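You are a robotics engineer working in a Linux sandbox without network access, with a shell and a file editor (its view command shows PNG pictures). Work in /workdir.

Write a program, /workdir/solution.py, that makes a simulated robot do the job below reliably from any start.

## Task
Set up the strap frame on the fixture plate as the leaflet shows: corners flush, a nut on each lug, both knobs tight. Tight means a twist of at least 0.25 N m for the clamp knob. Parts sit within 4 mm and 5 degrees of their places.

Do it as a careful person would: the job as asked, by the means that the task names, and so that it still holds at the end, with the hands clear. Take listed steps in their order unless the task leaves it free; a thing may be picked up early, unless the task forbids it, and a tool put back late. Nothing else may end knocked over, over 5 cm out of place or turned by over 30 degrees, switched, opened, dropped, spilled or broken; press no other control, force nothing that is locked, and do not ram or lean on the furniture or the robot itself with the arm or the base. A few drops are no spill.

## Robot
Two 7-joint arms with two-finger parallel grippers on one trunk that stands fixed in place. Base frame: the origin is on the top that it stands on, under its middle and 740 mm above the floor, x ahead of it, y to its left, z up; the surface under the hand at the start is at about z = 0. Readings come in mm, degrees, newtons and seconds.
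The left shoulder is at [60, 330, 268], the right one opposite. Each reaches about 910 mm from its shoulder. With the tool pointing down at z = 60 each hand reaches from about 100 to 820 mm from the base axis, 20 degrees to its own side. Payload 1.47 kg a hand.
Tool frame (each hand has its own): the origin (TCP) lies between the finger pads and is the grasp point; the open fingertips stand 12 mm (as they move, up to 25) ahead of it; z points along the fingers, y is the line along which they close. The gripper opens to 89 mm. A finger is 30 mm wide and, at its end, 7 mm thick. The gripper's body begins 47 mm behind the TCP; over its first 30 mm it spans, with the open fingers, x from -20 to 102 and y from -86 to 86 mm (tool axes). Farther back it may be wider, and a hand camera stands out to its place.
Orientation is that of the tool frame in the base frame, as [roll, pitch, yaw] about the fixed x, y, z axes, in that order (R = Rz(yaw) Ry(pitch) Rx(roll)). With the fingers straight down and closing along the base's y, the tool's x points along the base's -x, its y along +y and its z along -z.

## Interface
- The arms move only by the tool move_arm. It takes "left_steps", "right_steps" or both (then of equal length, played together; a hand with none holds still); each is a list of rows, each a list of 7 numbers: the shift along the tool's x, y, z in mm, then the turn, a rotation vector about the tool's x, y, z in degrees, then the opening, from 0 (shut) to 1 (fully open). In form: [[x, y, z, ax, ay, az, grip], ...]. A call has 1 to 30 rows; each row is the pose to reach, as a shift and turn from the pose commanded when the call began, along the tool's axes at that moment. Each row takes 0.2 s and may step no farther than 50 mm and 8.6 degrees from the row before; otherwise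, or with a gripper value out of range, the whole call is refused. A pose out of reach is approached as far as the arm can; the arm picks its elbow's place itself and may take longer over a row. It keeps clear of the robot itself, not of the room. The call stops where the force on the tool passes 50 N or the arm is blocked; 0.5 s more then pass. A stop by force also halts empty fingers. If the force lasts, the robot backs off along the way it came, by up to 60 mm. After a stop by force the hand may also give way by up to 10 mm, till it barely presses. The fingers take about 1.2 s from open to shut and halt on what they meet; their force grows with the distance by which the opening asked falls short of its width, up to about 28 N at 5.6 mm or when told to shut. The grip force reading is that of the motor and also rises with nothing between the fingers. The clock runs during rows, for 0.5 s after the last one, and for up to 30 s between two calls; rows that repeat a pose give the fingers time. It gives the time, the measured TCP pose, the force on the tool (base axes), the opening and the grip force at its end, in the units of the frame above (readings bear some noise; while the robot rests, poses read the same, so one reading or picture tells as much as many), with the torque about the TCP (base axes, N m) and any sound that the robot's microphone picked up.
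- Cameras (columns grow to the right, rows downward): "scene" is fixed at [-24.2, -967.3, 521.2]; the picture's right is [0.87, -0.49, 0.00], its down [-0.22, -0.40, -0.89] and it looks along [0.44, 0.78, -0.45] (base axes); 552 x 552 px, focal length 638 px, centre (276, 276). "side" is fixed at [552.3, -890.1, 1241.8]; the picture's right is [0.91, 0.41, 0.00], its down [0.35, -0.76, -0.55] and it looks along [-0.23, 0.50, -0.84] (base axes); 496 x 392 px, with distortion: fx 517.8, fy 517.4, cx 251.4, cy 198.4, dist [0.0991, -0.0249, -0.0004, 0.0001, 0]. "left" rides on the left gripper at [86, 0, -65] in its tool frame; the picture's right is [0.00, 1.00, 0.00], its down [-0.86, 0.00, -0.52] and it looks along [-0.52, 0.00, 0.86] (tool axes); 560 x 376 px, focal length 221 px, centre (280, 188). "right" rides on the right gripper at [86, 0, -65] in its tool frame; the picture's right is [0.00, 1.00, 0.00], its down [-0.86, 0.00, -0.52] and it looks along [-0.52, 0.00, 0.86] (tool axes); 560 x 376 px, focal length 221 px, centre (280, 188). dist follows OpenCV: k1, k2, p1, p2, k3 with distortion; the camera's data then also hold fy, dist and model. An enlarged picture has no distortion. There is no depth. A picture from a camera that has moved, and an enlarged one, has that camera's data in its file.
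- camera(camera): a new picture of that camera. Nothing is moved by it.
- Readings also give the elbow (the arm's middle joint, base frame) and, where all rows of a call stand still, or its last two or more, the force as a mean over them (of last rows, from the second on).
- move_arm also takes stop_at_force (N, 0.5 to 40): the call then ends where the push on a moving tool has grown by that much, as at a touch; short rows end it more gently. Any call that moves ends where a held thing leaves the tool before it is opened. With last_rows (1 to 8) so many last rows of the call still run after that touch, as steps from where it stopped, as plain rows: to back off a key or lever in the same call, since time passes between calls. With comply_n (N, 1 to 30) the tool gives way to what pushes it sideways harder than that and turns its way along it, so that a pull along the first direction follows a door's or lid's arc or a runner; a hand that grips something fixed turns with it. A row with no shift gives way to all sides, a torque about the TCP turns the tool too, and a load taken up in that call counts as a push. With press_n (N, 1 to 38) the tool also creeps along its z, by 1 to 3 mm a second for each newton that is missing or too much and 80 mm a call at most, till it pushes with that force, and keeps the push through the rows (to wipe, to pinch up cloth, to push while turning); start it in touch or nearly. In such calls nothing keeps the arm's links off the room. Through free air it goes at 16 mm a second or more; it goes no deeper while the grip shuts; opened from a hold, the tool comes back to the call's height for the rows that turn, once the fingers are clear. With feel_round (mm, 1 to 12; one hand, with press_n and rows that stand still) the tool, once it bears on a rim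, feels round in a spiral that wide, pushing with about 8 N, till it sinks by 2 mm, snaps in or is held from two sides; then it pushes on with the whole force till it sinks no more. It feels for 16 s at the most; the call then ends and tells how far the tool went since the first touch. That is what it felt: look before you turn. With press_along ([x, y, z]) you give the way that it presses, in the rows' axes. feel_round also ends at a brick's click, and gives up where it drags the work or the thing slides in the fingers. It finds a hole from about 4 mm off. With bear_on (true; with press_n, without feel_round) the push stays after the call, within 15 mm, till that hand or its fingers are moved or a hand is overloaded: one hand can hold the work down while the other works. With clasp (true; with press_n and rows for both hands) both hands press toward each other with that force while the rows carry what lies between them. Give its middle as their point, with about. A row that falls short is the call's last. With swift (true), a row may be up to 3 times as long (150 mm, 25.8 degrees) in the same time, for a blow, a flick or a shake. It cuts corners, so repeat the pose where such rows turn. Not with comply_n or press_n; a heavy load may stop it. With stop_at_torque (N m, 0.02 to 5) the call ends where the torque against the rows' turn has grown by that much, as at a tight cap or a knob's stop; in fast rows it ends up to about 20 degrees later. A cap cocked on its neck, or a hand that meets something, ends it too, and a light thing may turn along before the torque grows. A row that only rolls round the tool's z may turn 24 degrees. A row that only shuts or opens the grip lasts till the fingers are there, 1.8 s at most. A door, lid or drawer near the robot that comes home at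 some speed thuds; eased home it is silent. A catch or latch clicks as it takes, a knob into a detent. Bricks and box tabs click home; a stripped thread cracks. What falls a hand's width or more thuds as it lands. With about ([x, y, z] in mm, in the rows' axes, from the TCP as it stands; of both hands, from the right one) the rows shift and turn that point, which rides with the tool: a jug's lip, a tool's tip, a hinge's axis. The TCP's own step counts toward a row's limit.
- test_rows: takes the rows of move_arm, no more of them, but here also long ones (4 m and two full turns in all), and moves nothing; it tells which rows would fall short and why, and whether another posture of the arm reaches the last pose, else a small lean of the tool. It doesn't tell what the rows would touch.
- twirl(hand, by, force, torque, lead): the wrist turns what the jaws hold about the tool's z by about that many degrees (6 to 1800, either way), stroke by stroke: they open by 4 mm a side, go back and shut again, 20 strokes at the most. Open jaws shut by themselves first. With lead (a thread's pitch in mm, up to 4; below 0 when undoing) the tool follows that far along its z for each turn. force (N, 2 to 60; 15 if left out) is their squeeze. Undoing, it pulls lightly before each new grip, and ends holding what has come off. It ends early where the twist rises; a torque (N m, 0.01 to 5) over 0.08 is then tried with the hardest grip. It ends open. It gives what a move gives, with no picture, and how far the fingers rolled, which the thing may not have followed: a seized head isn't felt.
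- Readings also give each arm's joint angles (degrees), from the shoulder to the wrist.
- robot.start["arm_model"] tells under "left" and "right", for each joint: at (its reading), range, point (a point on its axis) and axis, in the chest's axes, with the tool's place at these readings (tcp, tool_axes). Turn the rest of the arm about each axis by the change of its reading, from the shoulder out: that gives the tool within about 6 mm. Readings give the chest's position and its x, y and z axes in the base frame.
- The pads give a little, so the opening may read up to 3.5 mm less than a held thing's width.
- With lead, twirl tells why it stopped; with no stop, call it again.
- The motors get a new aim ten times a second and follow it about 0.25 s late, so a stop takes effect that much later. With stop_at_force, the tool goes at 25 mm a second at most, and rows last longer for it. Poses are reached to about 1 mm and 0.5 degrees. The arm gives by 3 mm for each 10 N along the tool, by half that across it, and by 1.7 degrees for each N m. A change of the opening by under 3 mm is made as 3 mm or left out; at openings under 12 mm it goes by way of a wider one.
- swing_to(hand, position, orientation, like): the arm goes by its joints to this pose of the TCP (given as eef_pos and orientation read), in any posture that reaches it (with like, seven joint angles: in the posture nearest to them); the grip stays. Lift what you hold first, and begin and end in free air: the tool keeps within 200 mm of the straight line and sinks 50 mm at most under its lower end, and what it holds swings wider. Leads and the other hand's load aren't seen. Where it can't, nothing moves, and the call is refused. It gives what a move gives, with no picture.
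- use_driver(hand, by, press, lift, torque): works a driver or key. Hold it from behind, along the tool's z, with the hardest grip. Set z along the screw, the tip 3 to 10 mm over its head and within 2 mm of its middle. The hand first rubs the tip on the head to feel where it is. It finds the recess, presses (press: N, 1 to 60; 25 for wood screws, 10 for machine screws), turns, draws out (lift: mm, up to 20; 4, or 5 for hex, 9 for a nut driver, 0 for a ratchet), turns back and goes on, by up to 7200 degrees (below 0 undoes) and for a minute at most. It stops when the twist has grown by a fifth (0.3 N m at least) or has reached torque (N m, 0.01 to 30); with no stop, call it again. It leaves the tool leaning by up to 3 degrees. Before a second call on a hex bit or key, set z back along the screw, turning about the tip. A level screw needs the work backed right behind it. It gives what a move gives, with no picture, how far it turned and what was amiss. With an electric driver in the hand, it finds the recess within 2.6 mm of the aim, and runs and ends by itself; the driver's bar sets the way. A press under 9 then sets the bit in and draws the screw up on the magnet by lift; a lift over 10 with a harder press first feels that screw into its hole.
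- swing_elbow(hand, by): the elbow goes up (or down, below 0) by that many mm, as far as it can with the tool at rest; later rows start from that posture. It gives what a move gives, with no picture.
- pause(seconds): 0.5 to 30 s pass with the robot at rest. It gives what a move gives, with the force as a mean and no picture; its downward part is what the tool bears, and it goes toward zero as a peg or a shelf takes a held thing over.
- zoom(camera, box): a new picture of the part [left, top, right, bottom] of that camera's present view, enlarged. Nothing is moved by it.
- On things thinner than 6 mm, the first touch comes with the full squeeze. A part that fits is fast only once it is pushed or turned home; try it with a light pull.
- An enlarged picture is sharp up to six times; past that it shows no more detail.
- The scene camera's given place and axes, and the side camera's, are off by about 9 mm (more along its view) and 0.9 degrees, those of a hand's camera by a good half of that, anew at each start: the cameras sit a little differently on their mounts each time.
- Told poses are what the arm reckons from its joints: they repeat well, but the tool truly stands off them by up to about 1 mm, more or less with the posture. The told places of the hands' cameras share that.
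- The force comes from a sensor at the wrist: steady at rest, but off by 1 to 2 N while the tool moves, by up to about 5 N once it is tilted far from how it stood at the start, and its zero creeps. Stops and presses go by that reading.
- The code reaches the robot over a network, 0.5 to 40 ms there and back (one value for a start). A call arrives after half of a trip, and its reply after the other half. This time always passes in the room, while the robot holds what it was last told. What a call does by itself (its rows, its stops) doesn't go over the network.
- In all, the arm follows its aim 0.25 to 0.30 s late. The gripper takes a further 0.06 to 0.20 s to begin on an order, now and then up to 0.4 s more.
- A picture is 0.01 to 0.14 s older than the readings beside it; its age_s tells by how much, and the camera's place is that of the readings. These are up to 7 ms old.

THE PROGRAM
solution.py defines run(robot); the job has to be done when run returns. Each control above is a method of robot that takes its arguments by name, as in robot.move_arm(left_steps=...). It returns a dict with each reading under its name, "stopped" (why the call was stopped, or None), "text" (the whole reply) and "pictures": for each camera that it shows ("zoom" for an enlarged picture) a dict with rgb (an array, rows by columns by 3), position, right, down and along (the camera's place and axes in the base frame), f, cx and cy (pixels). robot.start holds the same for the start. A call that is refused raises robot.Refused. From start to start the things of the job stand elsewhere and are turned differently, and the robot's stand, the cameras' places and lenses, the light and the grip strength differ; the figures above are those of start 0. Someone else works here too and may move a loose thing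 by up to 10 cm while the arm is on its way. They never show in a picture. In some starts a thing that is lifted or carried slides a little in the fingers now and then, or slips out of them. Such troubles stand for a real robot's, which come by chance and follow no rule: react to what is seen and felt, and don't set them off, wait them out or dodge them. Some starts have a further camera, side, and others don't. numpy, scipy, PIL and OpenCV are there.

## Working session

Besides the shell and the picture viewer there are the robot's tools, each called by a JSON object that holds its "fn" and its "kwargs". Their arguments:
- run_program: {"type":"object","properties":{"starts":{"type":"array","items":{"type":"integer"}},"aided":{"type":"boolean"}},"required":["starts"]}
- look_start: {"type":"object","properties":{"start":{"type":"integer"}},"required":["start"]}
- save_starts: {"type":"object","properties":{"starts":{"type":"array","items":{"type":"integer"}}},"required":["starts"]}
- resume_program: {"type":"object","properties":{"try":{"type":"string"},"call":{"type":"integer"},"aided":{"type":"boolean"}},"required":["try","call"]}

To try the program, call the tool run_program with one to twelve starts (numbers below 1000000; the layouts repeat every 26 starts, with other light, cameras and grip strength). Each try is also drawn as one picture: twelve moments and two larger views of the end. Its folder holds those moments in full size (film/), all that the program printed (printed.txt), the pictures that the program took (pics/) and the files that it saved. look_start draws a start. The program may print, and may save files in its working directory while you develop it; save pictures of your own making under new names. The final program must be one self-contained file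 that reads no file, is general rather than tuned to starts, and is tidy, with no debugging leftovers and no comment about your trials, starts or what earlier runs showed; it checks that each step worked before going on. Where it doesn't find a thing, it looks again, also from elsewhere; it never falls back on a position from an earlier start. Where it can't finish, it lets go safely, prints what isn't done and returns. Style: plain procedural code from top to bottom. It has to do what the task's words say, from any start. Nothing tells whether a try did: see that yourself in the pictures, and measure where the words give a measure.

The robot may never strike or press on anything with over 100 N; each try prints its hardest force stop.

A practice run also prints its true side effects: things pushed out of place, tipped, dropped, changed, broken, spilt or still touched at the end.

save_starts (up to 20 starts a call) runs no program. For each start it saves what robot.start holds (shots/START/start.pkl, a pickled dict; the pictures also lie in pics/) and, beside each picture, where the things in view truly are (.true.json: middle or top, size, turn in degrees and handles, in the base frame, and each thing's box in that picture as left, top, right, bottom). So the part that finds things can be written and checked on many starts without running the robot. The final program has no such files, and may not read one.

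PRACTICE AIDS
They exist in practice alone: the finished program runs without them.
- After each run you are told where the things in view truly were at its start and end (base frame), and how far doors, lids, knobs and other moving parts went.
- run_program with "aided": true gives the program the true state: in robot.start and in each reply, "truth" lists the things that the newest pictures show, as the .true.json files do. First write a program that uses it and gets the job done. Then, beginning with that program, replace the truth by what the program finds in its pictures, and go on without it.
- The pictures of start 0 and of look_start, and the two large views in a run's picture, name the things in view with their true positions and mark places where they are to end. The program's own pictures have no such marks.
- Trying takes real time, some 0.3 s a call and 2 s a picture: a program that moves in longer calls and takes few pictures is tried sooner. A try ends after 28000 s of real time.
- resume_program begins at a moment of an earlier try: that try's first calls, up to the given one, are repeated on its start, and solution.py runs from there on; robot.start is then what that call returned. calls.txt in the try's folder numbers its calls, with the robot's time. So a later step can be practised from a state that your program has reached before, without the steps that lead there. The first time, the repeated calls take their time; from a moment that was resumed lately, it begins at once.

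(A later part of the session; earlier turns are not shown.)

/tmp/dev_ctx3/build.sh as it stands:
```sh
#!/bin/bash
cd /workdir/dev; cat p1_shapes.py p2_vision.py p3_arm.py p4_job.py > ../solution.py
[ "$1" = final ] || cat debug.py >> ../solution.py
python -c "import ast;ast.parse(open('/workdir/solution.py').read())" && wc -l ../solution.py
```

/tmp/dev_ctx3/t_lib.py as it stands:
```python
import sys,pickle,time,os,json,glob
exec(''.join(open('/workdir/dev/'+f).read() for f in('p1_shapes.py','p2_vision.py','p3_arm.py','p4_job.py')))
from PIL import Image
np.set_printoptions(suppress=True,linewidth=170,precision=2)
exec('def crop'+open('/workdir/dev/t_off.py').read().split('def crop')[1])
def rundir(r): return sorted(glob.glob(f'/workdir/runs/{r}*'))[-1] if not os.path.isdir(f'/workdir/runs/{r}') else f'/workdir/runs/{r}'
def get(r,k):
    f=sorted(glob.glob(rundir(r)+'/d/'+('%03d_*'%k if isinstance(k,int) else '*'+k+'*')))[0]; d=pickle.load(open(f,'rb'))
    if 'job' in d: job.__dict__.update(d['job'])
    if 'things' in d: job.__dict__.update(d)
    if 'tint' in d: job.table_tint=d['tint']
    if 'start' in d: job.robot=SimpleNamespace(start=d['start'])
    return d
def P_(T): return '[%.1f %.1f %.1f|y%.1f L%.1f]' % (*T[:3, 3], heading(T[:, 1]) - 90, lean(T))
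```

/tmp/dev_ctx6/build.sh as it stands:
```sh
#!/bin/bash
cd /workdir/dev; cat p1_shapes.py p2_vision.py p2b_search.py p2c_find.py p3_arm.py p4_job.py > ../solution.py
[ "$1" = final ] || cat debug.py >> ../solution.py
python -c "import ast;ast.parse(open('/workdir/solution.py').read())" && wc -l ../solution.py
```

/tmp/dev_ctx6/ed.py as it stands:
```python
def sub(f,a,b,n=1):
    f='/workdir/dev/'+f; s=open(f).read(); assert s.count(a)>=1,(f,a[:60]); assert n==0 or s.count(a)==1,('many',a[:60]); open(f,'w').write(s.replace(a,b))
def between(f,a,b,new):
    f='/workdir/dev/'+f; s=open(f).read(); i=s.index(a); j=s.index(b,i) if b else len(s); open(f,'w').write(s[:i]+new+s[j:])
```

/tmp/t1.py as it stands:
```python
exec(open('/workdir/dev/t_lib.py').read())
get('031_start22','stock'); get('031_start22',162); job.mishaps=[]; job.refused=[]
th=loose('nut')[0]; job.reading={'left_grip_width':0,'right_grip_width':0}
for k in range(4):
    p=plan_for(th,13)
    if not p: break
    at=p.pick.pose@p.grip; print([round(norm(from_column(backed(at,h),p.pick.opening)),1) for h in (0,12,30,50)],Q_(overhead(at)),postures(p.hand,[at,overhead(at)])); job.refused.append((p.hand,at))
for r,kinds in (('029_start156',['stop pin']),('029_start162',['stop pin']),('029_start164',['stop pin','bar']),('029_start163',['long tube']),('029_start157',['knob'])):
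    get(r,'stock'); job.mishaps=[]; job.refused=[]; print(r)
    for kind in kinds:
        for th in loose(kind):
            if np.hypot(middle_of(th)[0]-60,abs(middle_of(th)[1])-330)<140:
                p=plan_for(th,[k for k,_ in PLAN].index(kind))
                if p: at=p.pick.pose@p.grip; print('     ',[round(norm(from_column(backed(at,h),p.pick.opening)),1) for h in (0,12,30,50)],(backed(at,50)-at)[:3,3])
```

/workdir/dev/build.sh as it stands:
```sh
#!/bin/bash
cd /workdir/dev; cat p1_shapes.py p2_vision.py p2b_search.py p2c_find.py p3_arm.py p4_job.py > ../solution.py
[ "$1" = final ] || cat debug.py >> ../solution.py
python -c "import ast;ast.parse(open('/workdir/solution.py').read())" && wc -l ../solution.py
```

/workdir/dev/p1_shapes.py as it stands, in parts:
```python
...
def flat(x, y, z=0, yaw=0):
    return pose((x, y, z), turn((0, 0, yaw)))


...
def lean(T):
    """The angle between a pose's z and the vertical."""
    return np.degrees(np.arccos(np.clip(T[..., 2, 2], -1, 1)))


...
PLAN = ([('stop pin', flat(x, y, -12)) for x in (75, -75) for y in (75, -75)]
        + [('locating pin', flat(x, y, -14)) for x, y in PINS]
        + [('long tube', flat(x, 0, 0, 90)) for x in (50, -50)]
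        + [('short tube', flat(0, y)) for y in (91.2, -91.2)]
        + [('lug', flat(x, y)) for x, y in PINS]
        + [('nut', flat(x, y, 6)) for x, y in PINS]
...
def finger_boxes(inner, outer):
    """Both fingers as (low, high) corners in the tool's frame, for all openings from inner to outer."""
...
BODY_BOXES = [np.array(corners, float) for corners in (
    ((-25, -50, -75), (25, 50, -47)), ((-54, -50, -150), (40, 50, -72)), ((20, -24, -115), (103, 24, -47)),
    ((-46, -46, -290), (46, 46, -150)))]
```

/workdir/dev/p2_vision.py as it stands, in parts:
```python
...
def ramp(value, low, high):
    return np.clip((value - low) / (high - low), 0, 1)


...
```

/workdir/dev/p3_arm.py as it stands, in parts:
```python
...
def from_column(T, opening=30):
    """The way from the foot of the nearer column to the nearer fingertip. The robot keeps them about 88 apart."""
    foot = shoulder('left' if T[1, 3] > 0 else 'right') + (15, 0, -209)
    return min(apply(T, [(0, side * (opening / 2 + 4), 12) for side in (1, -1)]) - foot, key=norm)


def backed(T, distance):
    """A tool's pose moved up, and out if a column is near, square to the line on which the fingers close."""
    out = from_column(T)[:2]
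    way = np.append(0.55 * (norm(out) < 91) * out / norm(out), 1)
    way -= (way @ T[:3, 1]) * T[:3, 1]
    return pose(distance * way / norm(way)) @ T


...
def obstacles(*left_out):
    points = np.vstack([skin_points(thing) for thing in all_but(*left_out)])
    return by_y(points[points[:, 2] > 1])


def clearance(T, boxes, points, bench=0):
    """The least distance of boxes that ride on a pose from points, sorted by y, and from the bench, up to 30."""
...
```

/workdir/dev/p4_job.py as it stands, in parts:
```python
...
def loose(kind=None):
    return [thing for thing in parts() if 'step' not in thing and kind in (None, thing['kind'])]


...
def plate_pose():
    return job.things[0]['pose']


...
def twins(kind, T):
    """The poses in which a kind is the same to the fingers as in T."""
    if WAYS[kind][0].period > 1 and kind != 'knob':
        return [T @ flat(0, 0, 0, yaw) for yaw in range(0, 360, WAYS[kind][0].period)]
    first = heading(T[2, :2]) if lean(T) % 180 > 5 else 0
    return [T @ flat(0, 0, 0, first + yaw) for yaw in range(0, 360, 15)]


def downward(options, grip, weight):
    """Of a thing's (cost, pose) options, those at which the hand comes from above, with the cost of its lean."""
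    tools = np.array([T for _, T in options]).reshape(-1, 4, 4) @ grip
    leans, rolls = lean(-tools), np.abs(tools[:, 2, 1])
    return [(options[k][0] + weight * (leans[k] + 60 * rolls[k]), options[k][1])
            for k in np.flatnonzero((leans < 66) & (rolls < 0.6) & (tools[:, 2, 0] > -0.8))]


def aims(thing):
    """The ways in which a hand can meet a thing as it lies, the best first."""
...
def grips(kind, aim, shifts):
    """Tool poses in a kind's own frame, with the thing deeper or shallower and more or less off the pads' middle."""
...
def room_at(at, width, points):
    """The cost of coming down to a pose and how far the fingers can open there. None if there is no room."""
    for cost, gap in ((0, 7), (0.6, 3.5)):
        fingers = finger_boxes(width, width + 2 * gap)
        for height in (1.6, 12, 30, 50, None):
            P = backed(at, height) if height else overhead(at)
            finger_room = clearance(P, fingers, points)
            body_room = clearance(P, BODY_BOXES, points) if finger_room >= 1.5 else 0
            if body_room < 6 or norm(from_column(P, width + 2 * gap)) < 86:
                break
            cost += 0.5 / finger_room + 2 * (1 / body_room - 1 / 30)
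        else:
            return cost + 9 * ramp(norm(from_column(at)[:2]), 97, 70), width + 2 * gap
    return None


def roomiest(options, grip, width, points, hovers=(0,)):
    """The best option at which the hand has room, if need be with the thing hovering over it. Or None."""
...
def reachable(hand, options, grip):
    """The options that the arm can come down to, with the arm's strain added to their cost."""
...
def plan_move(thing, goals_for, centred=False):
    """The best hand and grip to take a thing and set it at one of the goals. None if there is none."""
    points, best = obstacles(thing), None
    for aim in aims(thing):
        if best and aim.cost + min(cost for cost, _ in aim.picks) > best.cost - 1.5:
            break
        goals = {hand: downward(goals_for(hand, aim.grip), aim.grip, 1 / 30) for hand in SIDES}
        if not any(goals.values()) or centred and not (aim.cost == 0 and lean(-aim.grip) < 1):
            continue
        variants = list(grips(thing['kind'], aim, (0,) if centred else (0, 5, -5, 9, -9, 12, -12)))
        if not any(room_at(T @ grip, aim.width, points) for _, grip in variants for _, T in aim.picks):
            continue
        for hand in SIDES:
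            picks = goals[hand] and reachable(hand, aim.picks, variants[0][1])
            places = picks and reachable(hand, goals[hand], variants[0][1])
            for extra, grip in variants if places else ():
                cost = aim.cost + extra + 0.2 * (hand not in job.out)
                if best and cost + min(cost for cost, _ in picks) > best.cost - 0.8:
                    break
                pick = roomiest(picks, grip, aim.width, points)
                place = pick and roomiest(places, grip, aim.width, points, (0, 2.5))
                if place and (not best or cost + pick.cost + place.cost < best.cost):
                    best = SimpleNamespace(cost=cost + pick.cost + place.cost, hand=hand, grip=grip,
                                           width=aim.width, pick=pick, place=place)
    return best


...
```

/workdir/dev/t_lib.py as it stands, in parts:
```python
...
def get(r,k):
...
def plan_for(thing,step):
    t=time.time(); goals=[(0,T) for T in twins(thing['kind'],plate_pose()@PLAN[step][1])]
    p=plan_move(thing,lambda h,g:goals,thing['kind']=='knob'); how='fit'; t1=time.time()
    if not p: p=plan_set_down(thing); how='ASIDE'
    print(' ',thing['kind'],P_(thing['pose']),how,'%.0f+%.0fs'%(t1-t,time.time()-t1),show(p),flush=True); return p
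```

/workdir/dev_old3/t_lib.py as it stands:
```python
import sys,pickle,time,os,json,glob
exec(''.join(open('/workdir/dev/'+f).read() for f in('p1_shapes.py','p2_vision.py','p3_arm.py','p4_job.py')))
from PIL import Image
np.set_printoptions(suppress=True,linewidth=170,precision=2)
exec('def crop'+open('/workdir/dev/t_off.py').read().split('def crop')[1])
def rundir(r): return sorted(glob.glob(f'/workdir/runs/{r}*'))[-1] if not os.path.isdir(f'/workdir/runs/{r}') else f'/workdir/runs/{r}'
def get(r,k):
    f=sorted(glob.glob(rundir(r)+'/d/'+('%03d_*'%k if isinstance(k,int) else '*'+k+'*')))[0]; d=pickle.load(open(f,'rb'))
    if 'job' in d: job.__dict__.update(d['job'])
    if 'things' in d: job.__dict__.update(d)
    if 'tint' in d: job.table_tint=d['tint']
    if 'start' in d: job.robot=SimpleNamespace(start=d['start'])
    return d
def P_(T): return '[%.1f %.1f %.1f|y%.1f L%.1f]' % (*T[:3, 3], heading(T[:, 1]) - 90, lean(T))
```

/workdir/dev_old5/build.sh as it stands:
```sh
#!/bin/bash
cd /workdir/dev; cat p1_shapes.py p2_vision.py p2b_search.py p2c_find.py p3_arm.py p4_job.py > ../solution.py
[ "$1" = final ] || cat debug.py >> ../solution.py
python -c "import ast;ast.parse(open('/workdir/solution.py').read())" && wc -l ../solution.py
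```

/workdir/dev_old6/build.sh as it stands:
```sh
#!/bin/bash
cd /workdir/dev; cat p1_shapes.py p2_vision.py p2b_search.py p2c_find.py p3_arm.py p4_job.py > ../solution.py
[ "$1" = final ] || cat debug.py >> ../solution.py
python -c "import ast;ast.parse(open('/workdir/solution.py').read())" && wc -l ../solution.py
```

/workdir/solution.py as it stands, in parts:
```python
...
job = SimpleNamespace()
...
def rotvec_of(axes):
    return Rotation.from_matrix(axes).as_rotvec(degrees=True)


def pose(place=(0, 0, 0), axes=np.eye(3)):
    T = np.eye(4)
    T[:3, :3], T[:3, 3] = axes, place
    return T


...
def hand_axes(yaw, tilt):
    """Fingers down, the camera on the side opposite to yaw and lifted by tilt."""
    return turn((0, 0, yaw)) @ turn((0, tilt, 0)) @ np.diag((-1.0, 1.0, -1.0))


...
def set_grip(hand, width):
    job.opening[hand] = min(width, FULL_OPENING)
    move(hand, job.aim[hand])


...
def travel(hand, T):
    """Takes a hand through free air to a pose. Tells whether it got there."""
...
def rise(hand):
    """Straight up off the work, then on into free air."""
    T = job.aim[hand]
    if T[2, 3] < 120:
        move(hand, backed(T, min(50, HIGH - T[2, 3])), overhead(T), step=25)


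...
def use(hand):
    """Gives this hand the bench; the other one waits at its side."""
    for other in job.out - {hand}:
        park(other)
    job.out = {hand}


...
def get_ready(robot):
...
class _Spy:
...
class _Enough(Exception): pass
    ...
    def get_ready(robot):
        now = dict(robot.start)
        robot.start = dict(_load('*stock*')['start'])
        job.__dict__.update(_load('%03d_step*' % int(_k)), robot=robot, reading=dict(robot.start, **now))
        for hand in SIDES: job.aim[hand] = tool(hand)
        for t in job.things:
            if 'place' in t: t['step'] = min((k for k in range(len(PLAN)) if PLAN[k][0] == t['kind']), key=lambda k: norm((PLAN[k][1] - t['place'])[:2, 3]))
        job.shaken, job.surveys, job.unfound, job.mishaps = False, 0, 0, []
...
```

```bash
cd /workdir && dev/build.sh && cat >> solution.py <<'E'
def run(robot):
    import re
    get_ready(_Spy(robot))
    def test(hand, poses, g):
        rows = inv(job.aim[hand]) @ np.array(poses)
        t = robot.test_rows(**{hand + '_steps': [[*map(float, row[:3, 3]), *map(float, rotvec_of(row[:3, :3])), g] for row in rows]})['text']
        m = re.search(r'\(row (\d+): ([^;]*); short by ([\d.]+) mm', t)
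        return (int(m[1]), m[2][-5:], float(m[3])) if m else (0, '', 0)
    hand = 'right'
    for tilt in (-30,):
        A = hand_axes(-177, tilt)
        use(hand); rise(hand)
        travel(hand, pose((252, -319, 136), A))
        for w in (0, 31, 45):
            set_grip(hand, w)
            for g in (w, 89 - w):
                out = []
                for z in (26, 29, 32, 36, 40, 45, 50, 60, 70, 80, 100):
                    k, why, s = test(hand, [pose((230, -324, z), A), pose((130, -324, z), A)], g / 89)
                    out.append('z%d %d%s %.1f' % (z, k, why, 70 + s))
                print('w', w, 'g', g, out)
            T = pose((160.7, -324.1, 31.8), A)
            for slope in (0.55, 0.8, 1.0, 1.4, 2):
                way = np.array((slope, 0, 1)); way /= norm(way)
                print('  slope', slope, test(hand, [pose(way * d) @ T for d in (70, 50, 25, 0)], w / 89), test(hand, [pose(way * d) @ T for d in (70, 50, 40, 30, 20, 15, 10, 5, 0)], w / 89))
E
```

```text
2163 ../solution.py
```

{"fn": "resume_program", "kwargs": {"try": "031_start22", "call": 558}}

```text
start 22: the program crashed; ended at 758 s after 42 calls; force stops 0; side effects: none; picture: runs/041_start22/film.png
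truly, at the start (base frame, mm): stop pin middle [143.0, -116.0, 21.0], turned 110.0 degrees; stop pin middle [358.0, -529.0, 21.0], turned 153.0 degrees; stop pin middle [490.0, -196.0, 21.0], turned -171.0 degrees; stop pin middle [143.0, -234.0, 21.0], turned 83.0 degrees; locating pin middle [197.0, -284.0, 24.0], turned 10.0 degrees; strap lug middle [411.0, -252.0, 18.0], turned -90.0 degrees; weld nut middle [157.0, -324.0, 5.0], turned -148.0 degrees; long frame tube middle [142.0, 168.0, 13.0], turned -2.0 degrees; short frame tube middle [313.0, 314.0, 13.0], turned 173.0 degrees; clamp bar middle [551.0, 337.0, 5.0], turned -15.0 degrees; thick washer middle [411.0, -372.0, 18.0], turned -90.0 degrees; locating pin middle [189.0, -9.0, 24.0], turned 57.0 degrees; strap lug middle [411.0, -314.0, 18.0], turned -90.0 degrees; weld nut middle [192.0, -57.0, 5.0], turned -178.0 degrees; long frame tube middle [316.0, 503.0, 13.0], turned 167.0 degrees; short frame tube middle [455.0, 168.0, 13.0], turned 80.0 degrees
truly, at the end (base frame, mm): stop pin middle [406.0, 55.0, 27.0], turned 150.0 degrees; stop pin middle [256.0, 55.0, 27.0], turned -122.0 degrees; stop pin middle [256.0, -95.0, 27.0], turned 170.0 degrees; stop pin middle [406.0, -95.0, 27.0], turned 9.0 degrees; locating pin middle [356.0, 105.0, 28.0], turned -24.0 degrees; strap lug middle [306.0, -144.0, 21.0], turned -90.0 degrees; weld nut middle [157.0, -324.0, 5.0], turned -148.0 degrees; long frame tube middle [381.0, -20.0, 31.0], turned 90.0 degrees; short frame tube middle [331.0, 71.0, 31.0], turned 90.0 degrees; clamp bar middle [551.0, 337.0, 5.0], turned -15.0 degrees; thick washer middle [411.0, -372.0, 18.0], turned -90.0 degrees; locating pin middle [306.0, -145.0, 28.0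], turned 57.0 degrees; strap lug middle [356.0, 106.0, 21.0], turned -91.0 degrees; weld nut middle [356.0, 106.0, 29.0], turned -150.0 degrees; long frame tube middle [280.0, -19.0, 31.0], turned 90.0 degrees; short frame tube middle [332.0, -111.0, 31.0], turned 90.0 degrees
w 0 g 0 ['z26 2 body 98.0', 'z29 2 body 100.0', 'z32 2 body 101.0', 'z36 2 body 104.0', 'z40 2 body 106.0', 'z45 2 body 109.0', 'z50 2 body 111.0', 'z60 2 body 111.0', 'z70 2 body 111.0', 'z80 2 body 111.0', 'z100 2 body 111.0']
w 0 g 89 ['z26 2 body 98.0', 'z29 2 body 100.0', 'z32 2 body 101.0', 'z36 2 body 104.0', 'z40 2 body 106.0', 'z45 2 body 109.0', 'z50 2 body 111.0', 'z60 2 body 111.0', 'z70 2 body 111.0', 'z80 2 body 111.0', 'z100 2 body 111.0']
  slope 0.55 (4, ' body', 20.0) (6, ' body', 4.0)
  slope 0.8 (0, '', 0) (0, '', 0)
  slope 1.0 (0, '', 0) (0, '', 0)
  slope 1.4 (0, '', 0) (0, '', 0)
Traceback (most recent call last):
  File "solution.py", line 2187, in run
    way = np.array((slope, 0, 1)); way /= norm(way)
                                   ^^^^^^^^^^^^^^^^
numpy._core._exceptions._UFuncOutputCastingError: Cannot cast ufunc 'divide' output from dtype('float64') to dtype('int64') with casting rule 'same_kind'
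```

```bash
cd /workdir && export OMP_NUM_THREADS=1 PYTHONPATH=$PYTHONPATH:/workdir/dev; cat > /tmp/e5.py <<'E'
from ed import *
sub('p3_arm.py','0.55 * (norm(out) < 91) * out / norm(out)','0.9 * (norm(out) < 94) * out / norm(out)')
sub('p3_arm.py','keeps them about 88 apart','keeps them about 90 apart')
sub('p4_job.py','if body_room < 6 or norm(from_column(P, width + 2 * gap)) < 86:','if body_room < 4.5 or norm(from_column(P, width + 2 * gap)) < 87:')
sub('p4_job.py','2 * (1 / body_room - 1 / 30)','2 * (1 / body_room - 1 / 30) + 2 * ramp(body_room, 6.5, 4.5)')
sub('p4_job.py','9 * ramp(norm(from_column(at)[:2]), 97, 70)','12 * ramp(norm(from_column(at)[:2]), 99, 70)')
E
python /tmp/e5.py; python /tmp/t1.py; dev/build.sh
```

```text
  nut [155.4 -324.3 0.0|y2.9 L0.0] fit 2+0s right cost 16.6 w17 pick [161 -324 32|y-177 L30d] -> [305.2 -144.9 24.0|y-60.0 L0.0] tool [303 -140 56|y-60 L30d] open 31/24 hover 2.5 grip [7.3 0.  9.9]
[np.float64(90.0), np.float64(94.0), np.float64(102.3), np.float64(114.2)] [274 -318 121|y-177 L30d] (array([[  3.16, -21.39,  -0.02, 176.11,   0.14,  55.28,   0.13],
       [  3.05, -14.33,  -0.01, 150.37,   0.07,  73.97,   0.1 ]]), array([ 3.89, 29.63]))
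  nut [155.4 -324.3 0.0|y2.9 L0.0] ASIDE 2+2s None
029_start156
  stop pin [85.6 -446.4 0.0|y-0.4 L0.0] fit 4+0s right cost 4.1 w25 pick [87 -452 48|y-255 L24d] -> [406.6 -44.6 5.9|y-135.0 L0.0] tool [411 -41 54|y-135 L24d] open 39/39 hover 0.0 grip [ 4.5  0.  25. ]
      [np.float64(118.4), np.float64(116.8), np.float64(116.6), np.float64(119.6)] [ 0.  0. 50.]
  stop pin [111.4 -238.0 0.0|y-6.5 L0.0] fit 6+0s left cost 3.4 w25 pick [113 -234 42|y-111 L18d] -> [406.6 -44.6 5.9|y-225.0 L0.0] tool [410 -48 47|y-225 L18d] open 39/39 hover 0.0 grip [ 3.4  0.  17.5]
      [np.float64(106.3), np.float64(103.7), np.float64(102.3), np.float64(104.4)] [ 0.  0. 50.]
  stop pin [166.1 -379.0 0.0|y1.7 L0.0] fit 5+0s right cost 4.1 w25 pick [171 -382 48|y-208 L24d] -> [406.6 -44.6 5.9|y-135.0 L0.0] tool [411 -41 54|y-135 L24d] open 39/39 hover 0.0 grip [ 4.5  0.  25. ]
      [np.float64(109.2), np.float64(107.4), np.float64(107.2), np.float64(110.5)] [ 0.  0. 50.]
029_start162
  stop pin [169.5 -359.6 0.0|y-2.4 L0.0] fit 9+0s right cost 4.8 w25 pick [176 -362 47|y-197 L30d] -> [405.6 55.5 6.0|y-135.0 L0.0] tool [411 61 53|y-135 L30d] open 39/39 hover 0.0 grip [ 5.5  0.  25.5]
      [np.float64(105.2), np.float64(103.3), np.float64(103.1), np.float64(106.5)] [ 0.  0. 50.]
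029_start164
  stop pin [150.3 -270.6 0.0|y3.8 L0.0] fit 9+0s left cost 4.4 w25 pick [156 -266 45|y-146 L24d] -> [406.4 255.5 5.8|y-195.0 L0.0] tool [414 254 50|y-195 L24d] open 39/39 hover 0.0 grip [ 2.8  0.  21.6]
      [np.float64(102.5), np.float64(100.2), np.float64(99.5), np.float64(102.4)] [ 0.  0. 50.]
  bar [142.7 246.7 0.0|y77.0 L0.0] fit 7+0s left cost 7.6 w22 pick [137 221 30|y77 L30d] -> [331.4 230.5 42.8|y-180.0 L0.0] tool [358 230 73|y-180 L30d] open 36/36 hover 0.0 grip [-14.2   0.    8.4]
      [np.float64(113.9), np.float64(110.4), np.float64(107.4), np.float64(107.6)] [ 0.  0. 50.]
029_start163
  long tube [168.4 339.6 0.0|y-264.8 L0.0] fit 9+0s right cost 8.3 w25 pick [175 264 34|y-265 L24d] -> [381.2 -20.7 17.9|y-90.0 L0.0] tool [381 55 52|y-90 L24d] open 39/39 hover 0.0 grip [-65.2   0.   10.7]
      [np.float64(105.4), np.float64(101.9), np.float64(99.1), np.float64(99.9)] [ 0.  0. 50.]
029_start157
  knob [94.9 -219.9 0.0|y7.6 L0.0] ASIDE 0+4s left cost 4.4 w39 pick [99 -217 35|y-142 L18d] -> [105.0 -70.0 0.0|y-240.0 L0.0] tool [107 -74 35|y-240 L18d] open 53/53 hover 0.0 grip [ 2.8  0.  11.4]
      [np.float64(101.7), np.float64(98.1), np.float64(95.4), np.float64(96.2)] [ 0.  0. 50.]
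2163 ../solution.py
```

{"fn": "resume_program", "kwargs": {"try": "031_start22", "call": 558}}

```text
start 22: the program ran to its end; ended at 1562 s after 437 calls; force stops 0; side effects: none; picture: runs/042_start22/film.png
truly, at the start (base frame, mm): stop pin middle [143.0, -116.0, 21.0], turned 110.0 degrees; stop pin middle [358.0, -529.0, 21.0], turned 153.0 degrees; stop pin middle [490.0, -196.0, 21.0], turned -171.0 degrees; stop pin middle [143.0, -234.0, 21.0], turned 83.0 degrees; locating pin middle [197.0, -284.0, 24.0], turned 10.0 degrees; strap lug middle [411.0, -252.0, 18.0], turned -90.0 degrees; weld nut middle [157.0, -324.0, 5.0], turned -148.0 degrees; long frame tube middle [142.0, 168.0, 13.0], turned -2.0 degrees; short frame tube middle [313.0, 314.0, 13.0], turned 173.0 degrees; clamp bar middle [551.0, 337.0, 5.0], turned -15.0 degrees; thick washer middle [411.0, -372.0, 18.0], turned -90.0 degrees; locating pin middle [189.0, -9.0, 24.0], turned 57.0 degrees; strap lug middle [411.0, -314.0, 18.0], turned -90.0 degrees; weld nut middle [192.0, -57.0, 5.0], turned -178.0 degrees; long frame tube middle [316.0, 503.0, 13.0], turned 167.0 degrees; short frame tube middle [455.0, 168.0, 13.0], turned 80.0 degrees
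truly, at the end (base frame, mm): stop pin middle [406.0, 55.0, 27.0], turned 150.0 degrees; stop pin middle [256.0, 55.0, 27.0], turned -122.0 degrees; stop pin middle [256.0, -95.0, 27.0], turned 170.0 degrees; stop pin middle [406.0, -95.0, 27.0], turned 9.0 degrees; locating pin middle [356.0, 105.0, 28.0], turned -24.0 degrees; strap lug middle [306.0, -145.0, 21.0], turned -89.0 degrees; weld nut middle [306.0, -145.0, 29.0], turned -30.0 degrees; long frame tube middle [381.0, -20.0, 31.0], turned 90.0 degrees; short frame tube middle [331.0, 71.0, 31.0], turned 90.0 degrees; clamp bar middle [331.0, -69.0, 48.0], turned -90.0 degrees; thick washer middle [331.0, 30.0, 55.0], turned 61.0 degrees; locating pin middle [306.0, -145.0, 28.0], turned 57.0 degrees; strap lug middle [356.0, 106.0, 21.0], turned -91.0 degrees; weld nut middle [356.0, 106.0, 29.0], turned -150.0 degrees; long frame tube middle [280.0, -19.0, 31.0], turned 90.0 degrees; short frame tube middle [332.0, -111.0, 31.0], turned 90.0 degrees
Trying again: the knob is not where it was.
The frame is set up and both knobs are tight.
```

```bash
cd /workdir; head -60 runs/042_start22/say.txt | cut -c1-230; grep -E "STEP|TROUBLE|plan|find|NO ROUTE|ASIDE|misfit" runs/042_start22/say.txt | cut -c1-230
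```

```text
   0     0 STEP 13 nut [ -25. -125.] 1
   0     2 plan nut [155.4 -324.3 0.0|y2.9 L0.0] 2s right cost 16.6 w17 pick [160.7 -324.1 31.8|y-177.1 L30.0] -> [305.2 -144.9 24.0|y-60.0 L0.0] tool [302.5 -140.3 55.8|y-60.0 L30.0] open 31/24 hover 2.5 
   1     4       move_ l [352.6 110.1 150.1] F [ 0.2 -1.1 -1.3] w 0.0 20.8 t743   
   1     4          err [0.1 0.  0. ] 0.1
   2     6       swing l [452.9 370.6 186.1] F [ 0.1 -1.1 -1.5] w 0.0 20.3 t745   
   3     6          err [-0.1  0.2 -0.2] 0.2
   4     7       swing l [339.2 642.9 222.7] F [ 0.  -0.8 -1.2] w 0.0 20.4 t748   
   5     8          err [-0.   0.2 -0.1] 0.1
   6    10       swing l [ 61.2 770.7 259.8] F [ 0.2 -0.9 -1.2] w 0.0 19.8 t751   
   7    10          err [ 1.   0.6 -0.2] 0.2
   8    12       swing r [ 304.2 -558.   179.1] F [-0.4  0.2  0.8] w 0.0 20.9 t754   
   9    12          err [1.2 0.2 0.1] 0.1
  10    14       swing r [ 274.8 -318.2  120.4] F [-0.4  0.5  0.6] w 0.0 21.0 t757   
  11    15          err [ 0.7  0.  -0.2] 0.2
  13    16       move_ r [ 274.6 -318.3  120.3] F [-0.5  0.8  0.6] w 45.6 0.0 t760   
  13    16          err [ 0.5  0.  -0.3] 0.3
  14    16    fit 2 sight nut share 0.68 d [-0.5 -0.6  0. ] [ 0.   0.  -0.7]
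  14    16    fit 3 sight nut share 0.16 d [-23.2  -6.1   0. ] [0. 0. 6.]
  15    21       move_ r [ 177.1 -325.    50.5] F [-0.4  0.5  0.6] w 45.6 0.1 t765 {'stop_at_force': 8}  
  15    21          err [ 0.4 -0.9 -0. ] 0.3
  16    21    fit 4 sight nut share 0.69 d [0.1 0.7 0. ] [0.  0.  0.1]
  17    22       move_ r [ 176.9 -323.7   50.6] F [-0.6  0.4  0.2] w 30.4 0.1 t766   
  17    22          err [ 0.2 -0.3  0.1] 0.3
  18    24       move_ r [ 160.8 -324.3   31.7] F [-0.5  0.3  0.3] w 30.4 0.0 t769 {'stop_at_force': 4}  
  18    24          err [ 0.6 -0.3 -0.1] 0.3
  19    25       move_ r [ 160.8 -324.3   31.6] F [-0.5  0.6  0.4] w 16.7 27.5 t770   
  19    25          err [ 0.6 -0.3 -0.2] 0.3
  20    26       move_ r [ 193.2 -323.    69.9] F [-0.5  0.2  0.3] w 16.7 28.2 t772   
  20    26          err [-0.  -0.3  0.6] 0.4
  20    27    low path 26 z 97..108
  21    28       move_ r [ 193.5 -323.2   97.3] F [-0.4  0.4  0.5] w 16.7 27.8 t773   
  21    28          err [ 0.3 -0.5  0.2] 0.4
  23    33       move_ r [ 295.6 -211.8   97.8] F [0.  0.4 0.7] w 16.7 28.0 t777   
  23    33          err [ 0.6 -0.5  0.7] 0.3
  25    35       move_ r [ 302.4 -139.7  107.6] F [-0.6  0.3  0.3] w 16.7 27.9 t779   
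  25    35          err [ 0.   0.1 -0.5] 0.2
  27    36    fit 5 plate_seen plate share 0.97 d [-0.  -0.   0.1] [ 0.1 -0.   0. ]
  28    36    fit 6 check_hold nut share 0.78 d [ 2.1 -1.1 -1.3] [-0.1 -0.1  0. ]
  28    36    fit 7 check_hold nut share 0.79 d [ 0.4  0.  -0.5] [-0.   0.2  0. ]
  29    37       move_ r [ 304.8 -141.6  107.8] F [-0.8  0.5  0.5] w 16.7 27.9 t780   
  29    37          err [ 0.1 -0.  -0.2] 0.2
  30    38    fit 8 check_hold nut share 0.86 d [ 0.1  0.2 -0.4] [-0.  0. -0.]
  30    38    fit 9 check_hold nut share 0.86 d [ 0.1  0.  -0.2] [-0.   0.1 -0. ]
  31    40       move_ r [ 304.8 -142.8   90. ] F [-0.8  0.4  0.4] w 16.7 27.6 t782 {'stop_at_force': 6}  
  31    40          err [ 0.2 -0.9  0.3] 0.2
  32    41       move_ r [ 304.7 -141.6   89.8] F [-0.9  0.9  0.5] w 16.7 28.5 t783 {'stop_at_force': 6}  
  32    41          err [ 0.3 -0.3  0.1] 0.2
  33    46       move_ r [ 304.9 -141.7   55.7] F [-0.8  0.8  0.4] w 16.7 28.0 t786 {'stop_at_force': 7}  
  33    46          err [ 0.5 -0.4  0. ] 0.2
  34    48       move_ r [ 304.9 -141.7   55.6] F [-0.8  0.7  0.3] w 23.9 0.1 t787   
  34    48          err [ 0.5 -0.4 -0.1] 0.2
  35    49       move_ r [ 290.2 -117.7  150.6] F [-0.5  0.6  0.3] w 23.9 0.1 t789   
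  35    49          err [-0.2 -0.8  0.6] 0.1
  36    49    fit 10 plate_seen plate share 0.97 d [0.3 0.1 0.3] [ 0.1 -0.  -0. ]
  37    50    fit 11 <genexpr> nut share 0.80 d [0.4 0.2 0.5] [-0.   0.  -0.3]
  37    50    fit 12 <genexpr> nut share 0.80 d [0.4 0.2 0.5] [ -0.   -0.  -20.1]
  37    50    fit 13 <genexpr> nut share 0.80 d [0.4 0.2 0.5] [ 0.   0.  19.5]
  37    50 misfit nut 0.80 [0.4 0.2 0.5] 0.5
  38    51       move_ r [ 290.6 -117.8  150.5] F [-0.5  0.7  0.4] w 0.0 20.9 t790   
  38    51          err [ 0.2 -0.9  0.5] 0.2
   0     0 STEP 13 nut [ -25. -125.] 1
   0     2 plan nut [155.4 -324.3 0.0|y2.9 L0.0] 2s right cost 16.6 w17 pick [160.7 -324.1 31.8|y-177.1 L30.0] -> [305.2 -144.9 24.0|y-60.0 L0.0] tool [302.5 -140.3 55.8|y-60.0 L30.0] open 31/24 hover 2.5 
  37    50 misfit nut 0.80 [0.4 0.2 0.5] 0.5
  66    76 find 14 4v r240 NEW
  66    76 STEP 14 bar [ 0. 50.] 15
  66    85 plan bar [181.7 282.6 0.0|y56.4 L0.0] 9s left cost 7.6 w22 pick [196.5 305.0 30.3|y-123.6 L30.0] -> [330.2 30.1 43.0|y-180.0 L0.0] tool [357.0 30.1 73.3|y-180.0 L30.0] open 36/36 hover 0.0 
 100   135 misfit bar 0.93 [ 0.1 -0.3 -0.3] 0.3
 100   135 STEP 15 bar [  0. -50.] 26
 100   135 plan bar [550.2 336.4 0.0|y75.2 L0.0] 0s left cost 0.9 w22 pick [550.2 336.4 26.1|y-104.8 L0.0] -> [330.2 -69.9 43.0|y-180.0 L0.0] tool [330.2 -69.9 69.1|y-180.0 L0.0] open 36/36 hover 0.0 
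 128   176 misfit bar 0.87 [-0.1  0.7  0. ] 0.2
 128   176 STEP 16 washer [ 0. 50.] 37
 128   176 plan washer [410.1 -372.3 15.0|y-0.9 L0.0] 0s right cost 1.2 w28 pick [410.1 -372.3 38.1|y89.1 L0.0] -> [330.2 30.1 53.0|y-120.0 L0.0] tool [330.2 30.1 76.2|y-120.0 L0.0] open 42/42 hover 2.5 
 164   238 misfit washer 0.77 [ 0.2 -0.1  0.5] 0.0
 164   238 STEP 17 washer [  0. -50.] 48
 164   238 plan washer [410.1 -422.6 15.0|y-0.1 L0.0] 0s right cost 1.0 w28 pick [410.1 -422.6 38.1|y89.9 L0.0] -> [330.2 -69.9 53.0|y-135.0 L0.0] tool [330.2 -69.9 76.2|y-135.0 L0.0] open 42/42 hover 2.5 
 192   280 misfit washer 0.74 [0.2 0.2 0.7] 0.0
 221   310 find 59 4v r240 NEW
 221   310 STEP 18 knob [ 0. 50.] 60
 221   310 plan knob [215.2 -224.8 0.0|y21.7 L0.0] 0s None 61
 221   310 ASIDE knob [215.2 -224.8 0.0|y21.7 L0.0]
 221   311 plan knob [215.2 -224.8 0.0|y21.7 L0.0] 1s left cost 2.5 w39 pick [216.7 -225.4 35.4|y-203.3 L6.0] -> [395.0 215.0 0.0|y-210.0 L0.0] tool [396.4 214.2 35.4|y-210.0 L6.0] open 53/53 hover 0.0 
 254   364 STEP 18 knob [ 0. 50.] 67
 254   364 plan knob [528.6 -293.4 -0.0|y7.3 L0.0] 0s right cost 0.8 w39 pick [528.6 -293.4 35.4|y-172.7 L0.0] -> [330.2 30.1 58.0|y-120.0 L0.0] tool [330.2 30.1 93.5|y-120.0 L0.0] open 53/53 hover 0.0 
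 270   385 TROUBLE the knob is not where it was
 300   409 find 71 4v r193 NEW knob 0.81 [526.0 -380.8 0.0|y9.3 L0.0];
 329   441 find 72 4v r240 NEW
 329   441 STEP 18 knob [ 0. 50.] 73
 329   441 plan knob [395.3 215.5 0.0|y15.5 L0.0] 0s left cost 0.4 w39 pick [395.3 215.5 35.4|y-194.5 L0.0] -> [330.2 30.1 58.0|y-225.0 L0.0] tool [330.2 30.1 93.5|y-225.0 L0.0] open 53/53 hover 0.0 
 366   645 misfit knob 0.71 [ 0.6 -0.2  1. ] 0.0
 366   645 STEP 19 knob [  0. -50.] 86
 366   645 plan knob [526.0 -380.8 0.0|y9.3 L0.0] 0s right cost 0.5 w39 pick [526.0 -380.8 35.4|y-170.7 L0.0] -> [330.2 -69.9 58.0|y-135.0 L0.0] tool [330.2 -69.9 93.5|y-135.0 L0.0] open 53/53 hover 0.0 
 401   825 misfit knob 0.72 [0.1 0.7 0.9] 0.0
 430   854 find 99 4v r240 NEW
```

View /workdir/runs/042_start22/film.png

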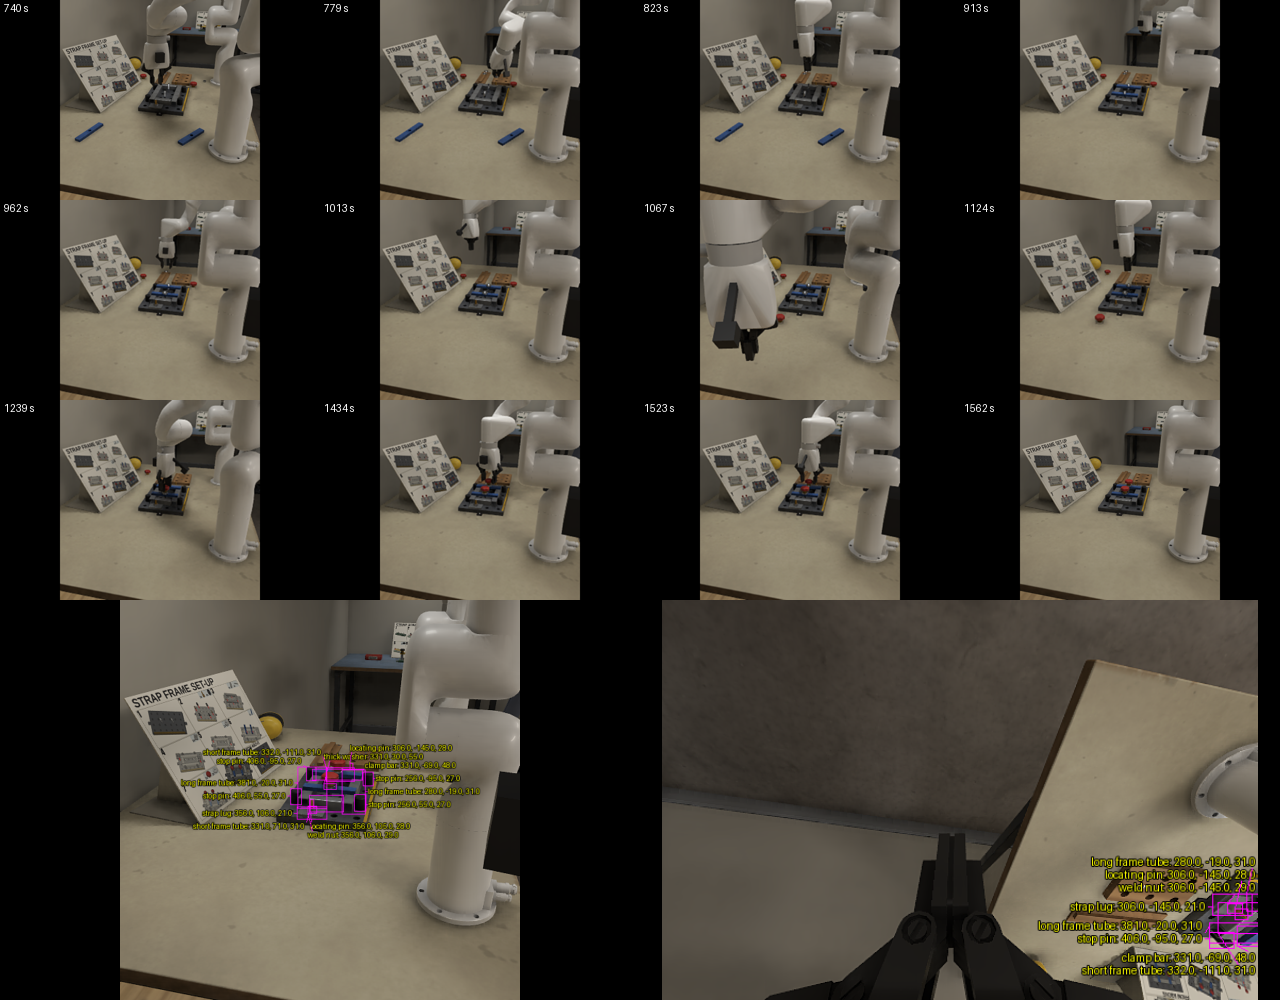

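```bash
cd /workdir; export OMP_NUM_THREADS=1; rm -f dev/resume.txt; cp -r dev dev_old7; cat > /tmp/why.py <<'E'
exec(open('/workdir/dev/t_lib.py').read())
get('031_start22','stock'); get('031_start22',162); job.mishaps=[]; job.refused=[]
th=[t for t in loose('nut')][0]; job.reading={'left_grip_width':0,'right_grip_width':0}
points=obstacles(th); goals=[(0,T) for T in twins('nut',plate_pose()@PLAN[13][1])]
for aim in aims(th):
    variants=list(grips('nut',aim,(0,5,-5,9,-9,12,-12)))
    for c,T in aim.picks:
        P0=T@variants[0][1]
        if aim.width>18 or abs(lean(-P0)-30)>1 or (P0@(0,0,-260,1))[0]<280 or P0[2,0]>0: continue
        places=reachable('right',downward(goals,aim.grip,1/30),variants[0][1])
        for e,g in variants:
            P=T@g; r=room_at(P,aim.width,points); pl=roomiest(places,g,aim.width,points,(0,2.5))
            if P[2,3]>28: print(round(e,1),P[:3,3].round(1),'body',round(clearance(backed(P,1.6),BODY_BOXES,points),1),'finger',round(clearance(backed(P,1.6),finger_boxes(17,31),points),2),r,pl and (round(pl.cost,1),pl.hover))
for x in (153.5,154.5,156,157.5):
    th['pose']=flat(x,-324.3,0,2); plan_for(th,13)
E
python /tmp/why.py; grep -E "stock" runs/03[01]_start22/say.txt | grep -o "nut [0-9.]* \[15[0-9. -]*" | head
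```

```text
1.3 [ 159.  -324.1   28.8] body 4.2 finger 0.61 None (np.float64(5.2), 2.5)
1.8 [ 159.6 -324.1   29.9] body 5.3 finger 1.64 (np.float64(9.668319161049418), 31) (np.float64(4.1), 2.5)
1.9 [ 164.2 -323.9   29.8] body 5.2 finger 1.55 (np.float64(7.946580204487754), 31) None
2.2 [ 156.4 -324.3   30.3] body 5.7 finger 2.11 (np.float64(10.390044495399627), 31) (np.float64(3.9), 2.5)
2.8 [ 157.  -324.2   31.4] body 6.8 finger 3.15 (np.float64(9.216769664948526), 31) (np.float64(2.7), 2.5)
2.8 [ 160.7 -324.1   31.8] body 7.2 finger 3.55 (np.float64(7.682399755776504), 31) (np.float64(3.0), 2.5)
3.2 [ 155.5 -324.3   28.8] body 4.2 finger 0.55 None None
3.8 [ 158.1 -324.2   33.3] body 8.7 finger 5.05 (np.float64(8.619446490271784), 31) (np.float64(2.8), 0)
  nut [153.5 -324.3 0.0|y2.0 L0.0] fit 2+0s right cost 17.5 w17 pick [159 -324 32|y-178 L30d] -> [305.2 -144.9 24.0|y-60.0 L0.0] tool [303 -140 56|y-60 L30d] open 31/24 hover 2.5 grip [7.3 0.  9.9]
  nut [154.5 -324.3 0.0|y2.0 L0.0] fit 2+0s right cost 17.1 w17 pick [160 -324 32|y-178 L30d] -> [305.2 -144.9 24.0|y-60.0 L0.0] tool [303 -140 56|y-60 L30d] open 31/24 hover 2.5 grip [7.3 0.  9.9]
  nut [156.0 -324.3 0.0|y2.0 L0.0] fit 3+0s right cost 16.5 w17 pick [161 -324 32|y-178 L30d] -> [305.2 -144.9 24.0|y-60.0 L0.0] tool [303 -140 56|y-60 L30d] open 31/24 hover 2.5 grip [7.3 0.  9.9]
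  nut [157.5 -324.3 0.0|y2.0 L0.0] fit 3+0s right cost 15.9 w17 pick [163 -324 32|y-178 L30d] -> [305.2 -144.9 24.0|y-60.0 L0.0] tool [303 -140 56|y-60 L30d] open 31/24 hover 2.5 grip [7.3 0.  9.9]
nut 0.61 [155.4 -324.3 0.0
nut 0.65 [155.6 -324.5 0.0
nut 0.64 [155.6 -323.9 0.0
nut 0.57 [155.6 -324.5 0.0
nut 0.70 [155.6 -323.9 0.0
```

```bash
cd /workdir && export OMP_NUM_THREADS=1 PYTHONPATH=$PYTHONPATH:/workdir/dev; python - <<'E'
from ed import *
sub('p4_job.py','(0,) if centred else (0, 5, -5, 9, -9, 12, -12)','(0,) if centred else (0, 5, -5, 7, -7, 9, -9, 12, -12)')
E
python /tmp/why.py | tail -4; dev/build.sh final; python dev/lint.py | grep -E "^(undefined|long|unused \{)"; tail -5 solution.py; ls dev/resume.txt dev/drops.txt
```

```text
  nut [153.5 -324.3 0.0|y2.0 L0.0] fit 2+0s right cost 17.5 w17 pick [159 -324 32|y-178 L30d] -> [305.2 -144.9 24.0|y-60.0 L0.0] tool [303 -140 56|y-60 L30d] open 31/24 hover 2.5 grip [7.3 0.  9.9]
  nut [154.5 -324.3 0.0|y2.0 L0.0] fit 2+0s right cost 17.1 w17 pick [160 -324 32|y-178 L30d] -> [305.2 -144.9 24.0|y-60.0 L0.0] tool [303 -140 56|y-60 L30d] open 31/24 hover 2.5 grip [7.3 0.  9.9]
  nut [156.0 -324.3 0.0|y2.0 L0.0] fit 3+0s right cost 16.5 w17 pick [161 -324 32|y-178 L30d] -> [305.2 -144.9 24.0|y-60.0 L0.0] tool [303 -140 56|y-60 L30d] open 31/24 hover 2.5 grip [7.3 0.  9.9]
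  nut [157.5 -324.3 0.0|y2.0 L0.0] fit 3+0s right cost 15.9 w17 pick [163 -324 32|y-178 L30d] -> [305.2 -144.9 24.0|y-60.0 L0.0] tool [303 -140 56|y-60 L30d] open 31/24 hover 2.5 grip [7.3 0.  9.9]
2042 ../solution.py
unused {'run', 'lying'}
            park(hand)
        except (Trouble, robot.Refused) as trouble:
            print(f'Not cleared away: {trouble}.')
    left = [PLAN[step][0] for step in open_steps()]
    print(f"Not in place: {', '.join(left)}." if left else 'The frame is set up and both knobs are tight.')
ls: cannot access 'dev/resume.txt': No such file or directory
ls: cannot access 'dev/drops.txt': No such file or directory
```

```bash
cd /workdir && cp dev_old7/p4_job.py dev/p4_job.py && dev/build.sh final && python dev/lint.py | grep -E "^(undefined|long|unused \{)"; md5sum solution.py; grep -c "dev only" solution.py
```

```text
2042 ../solution.py
unused {'run', 'lying'}
eff79b409b1e96d88dbea7014ea77251  solution.py
0
```

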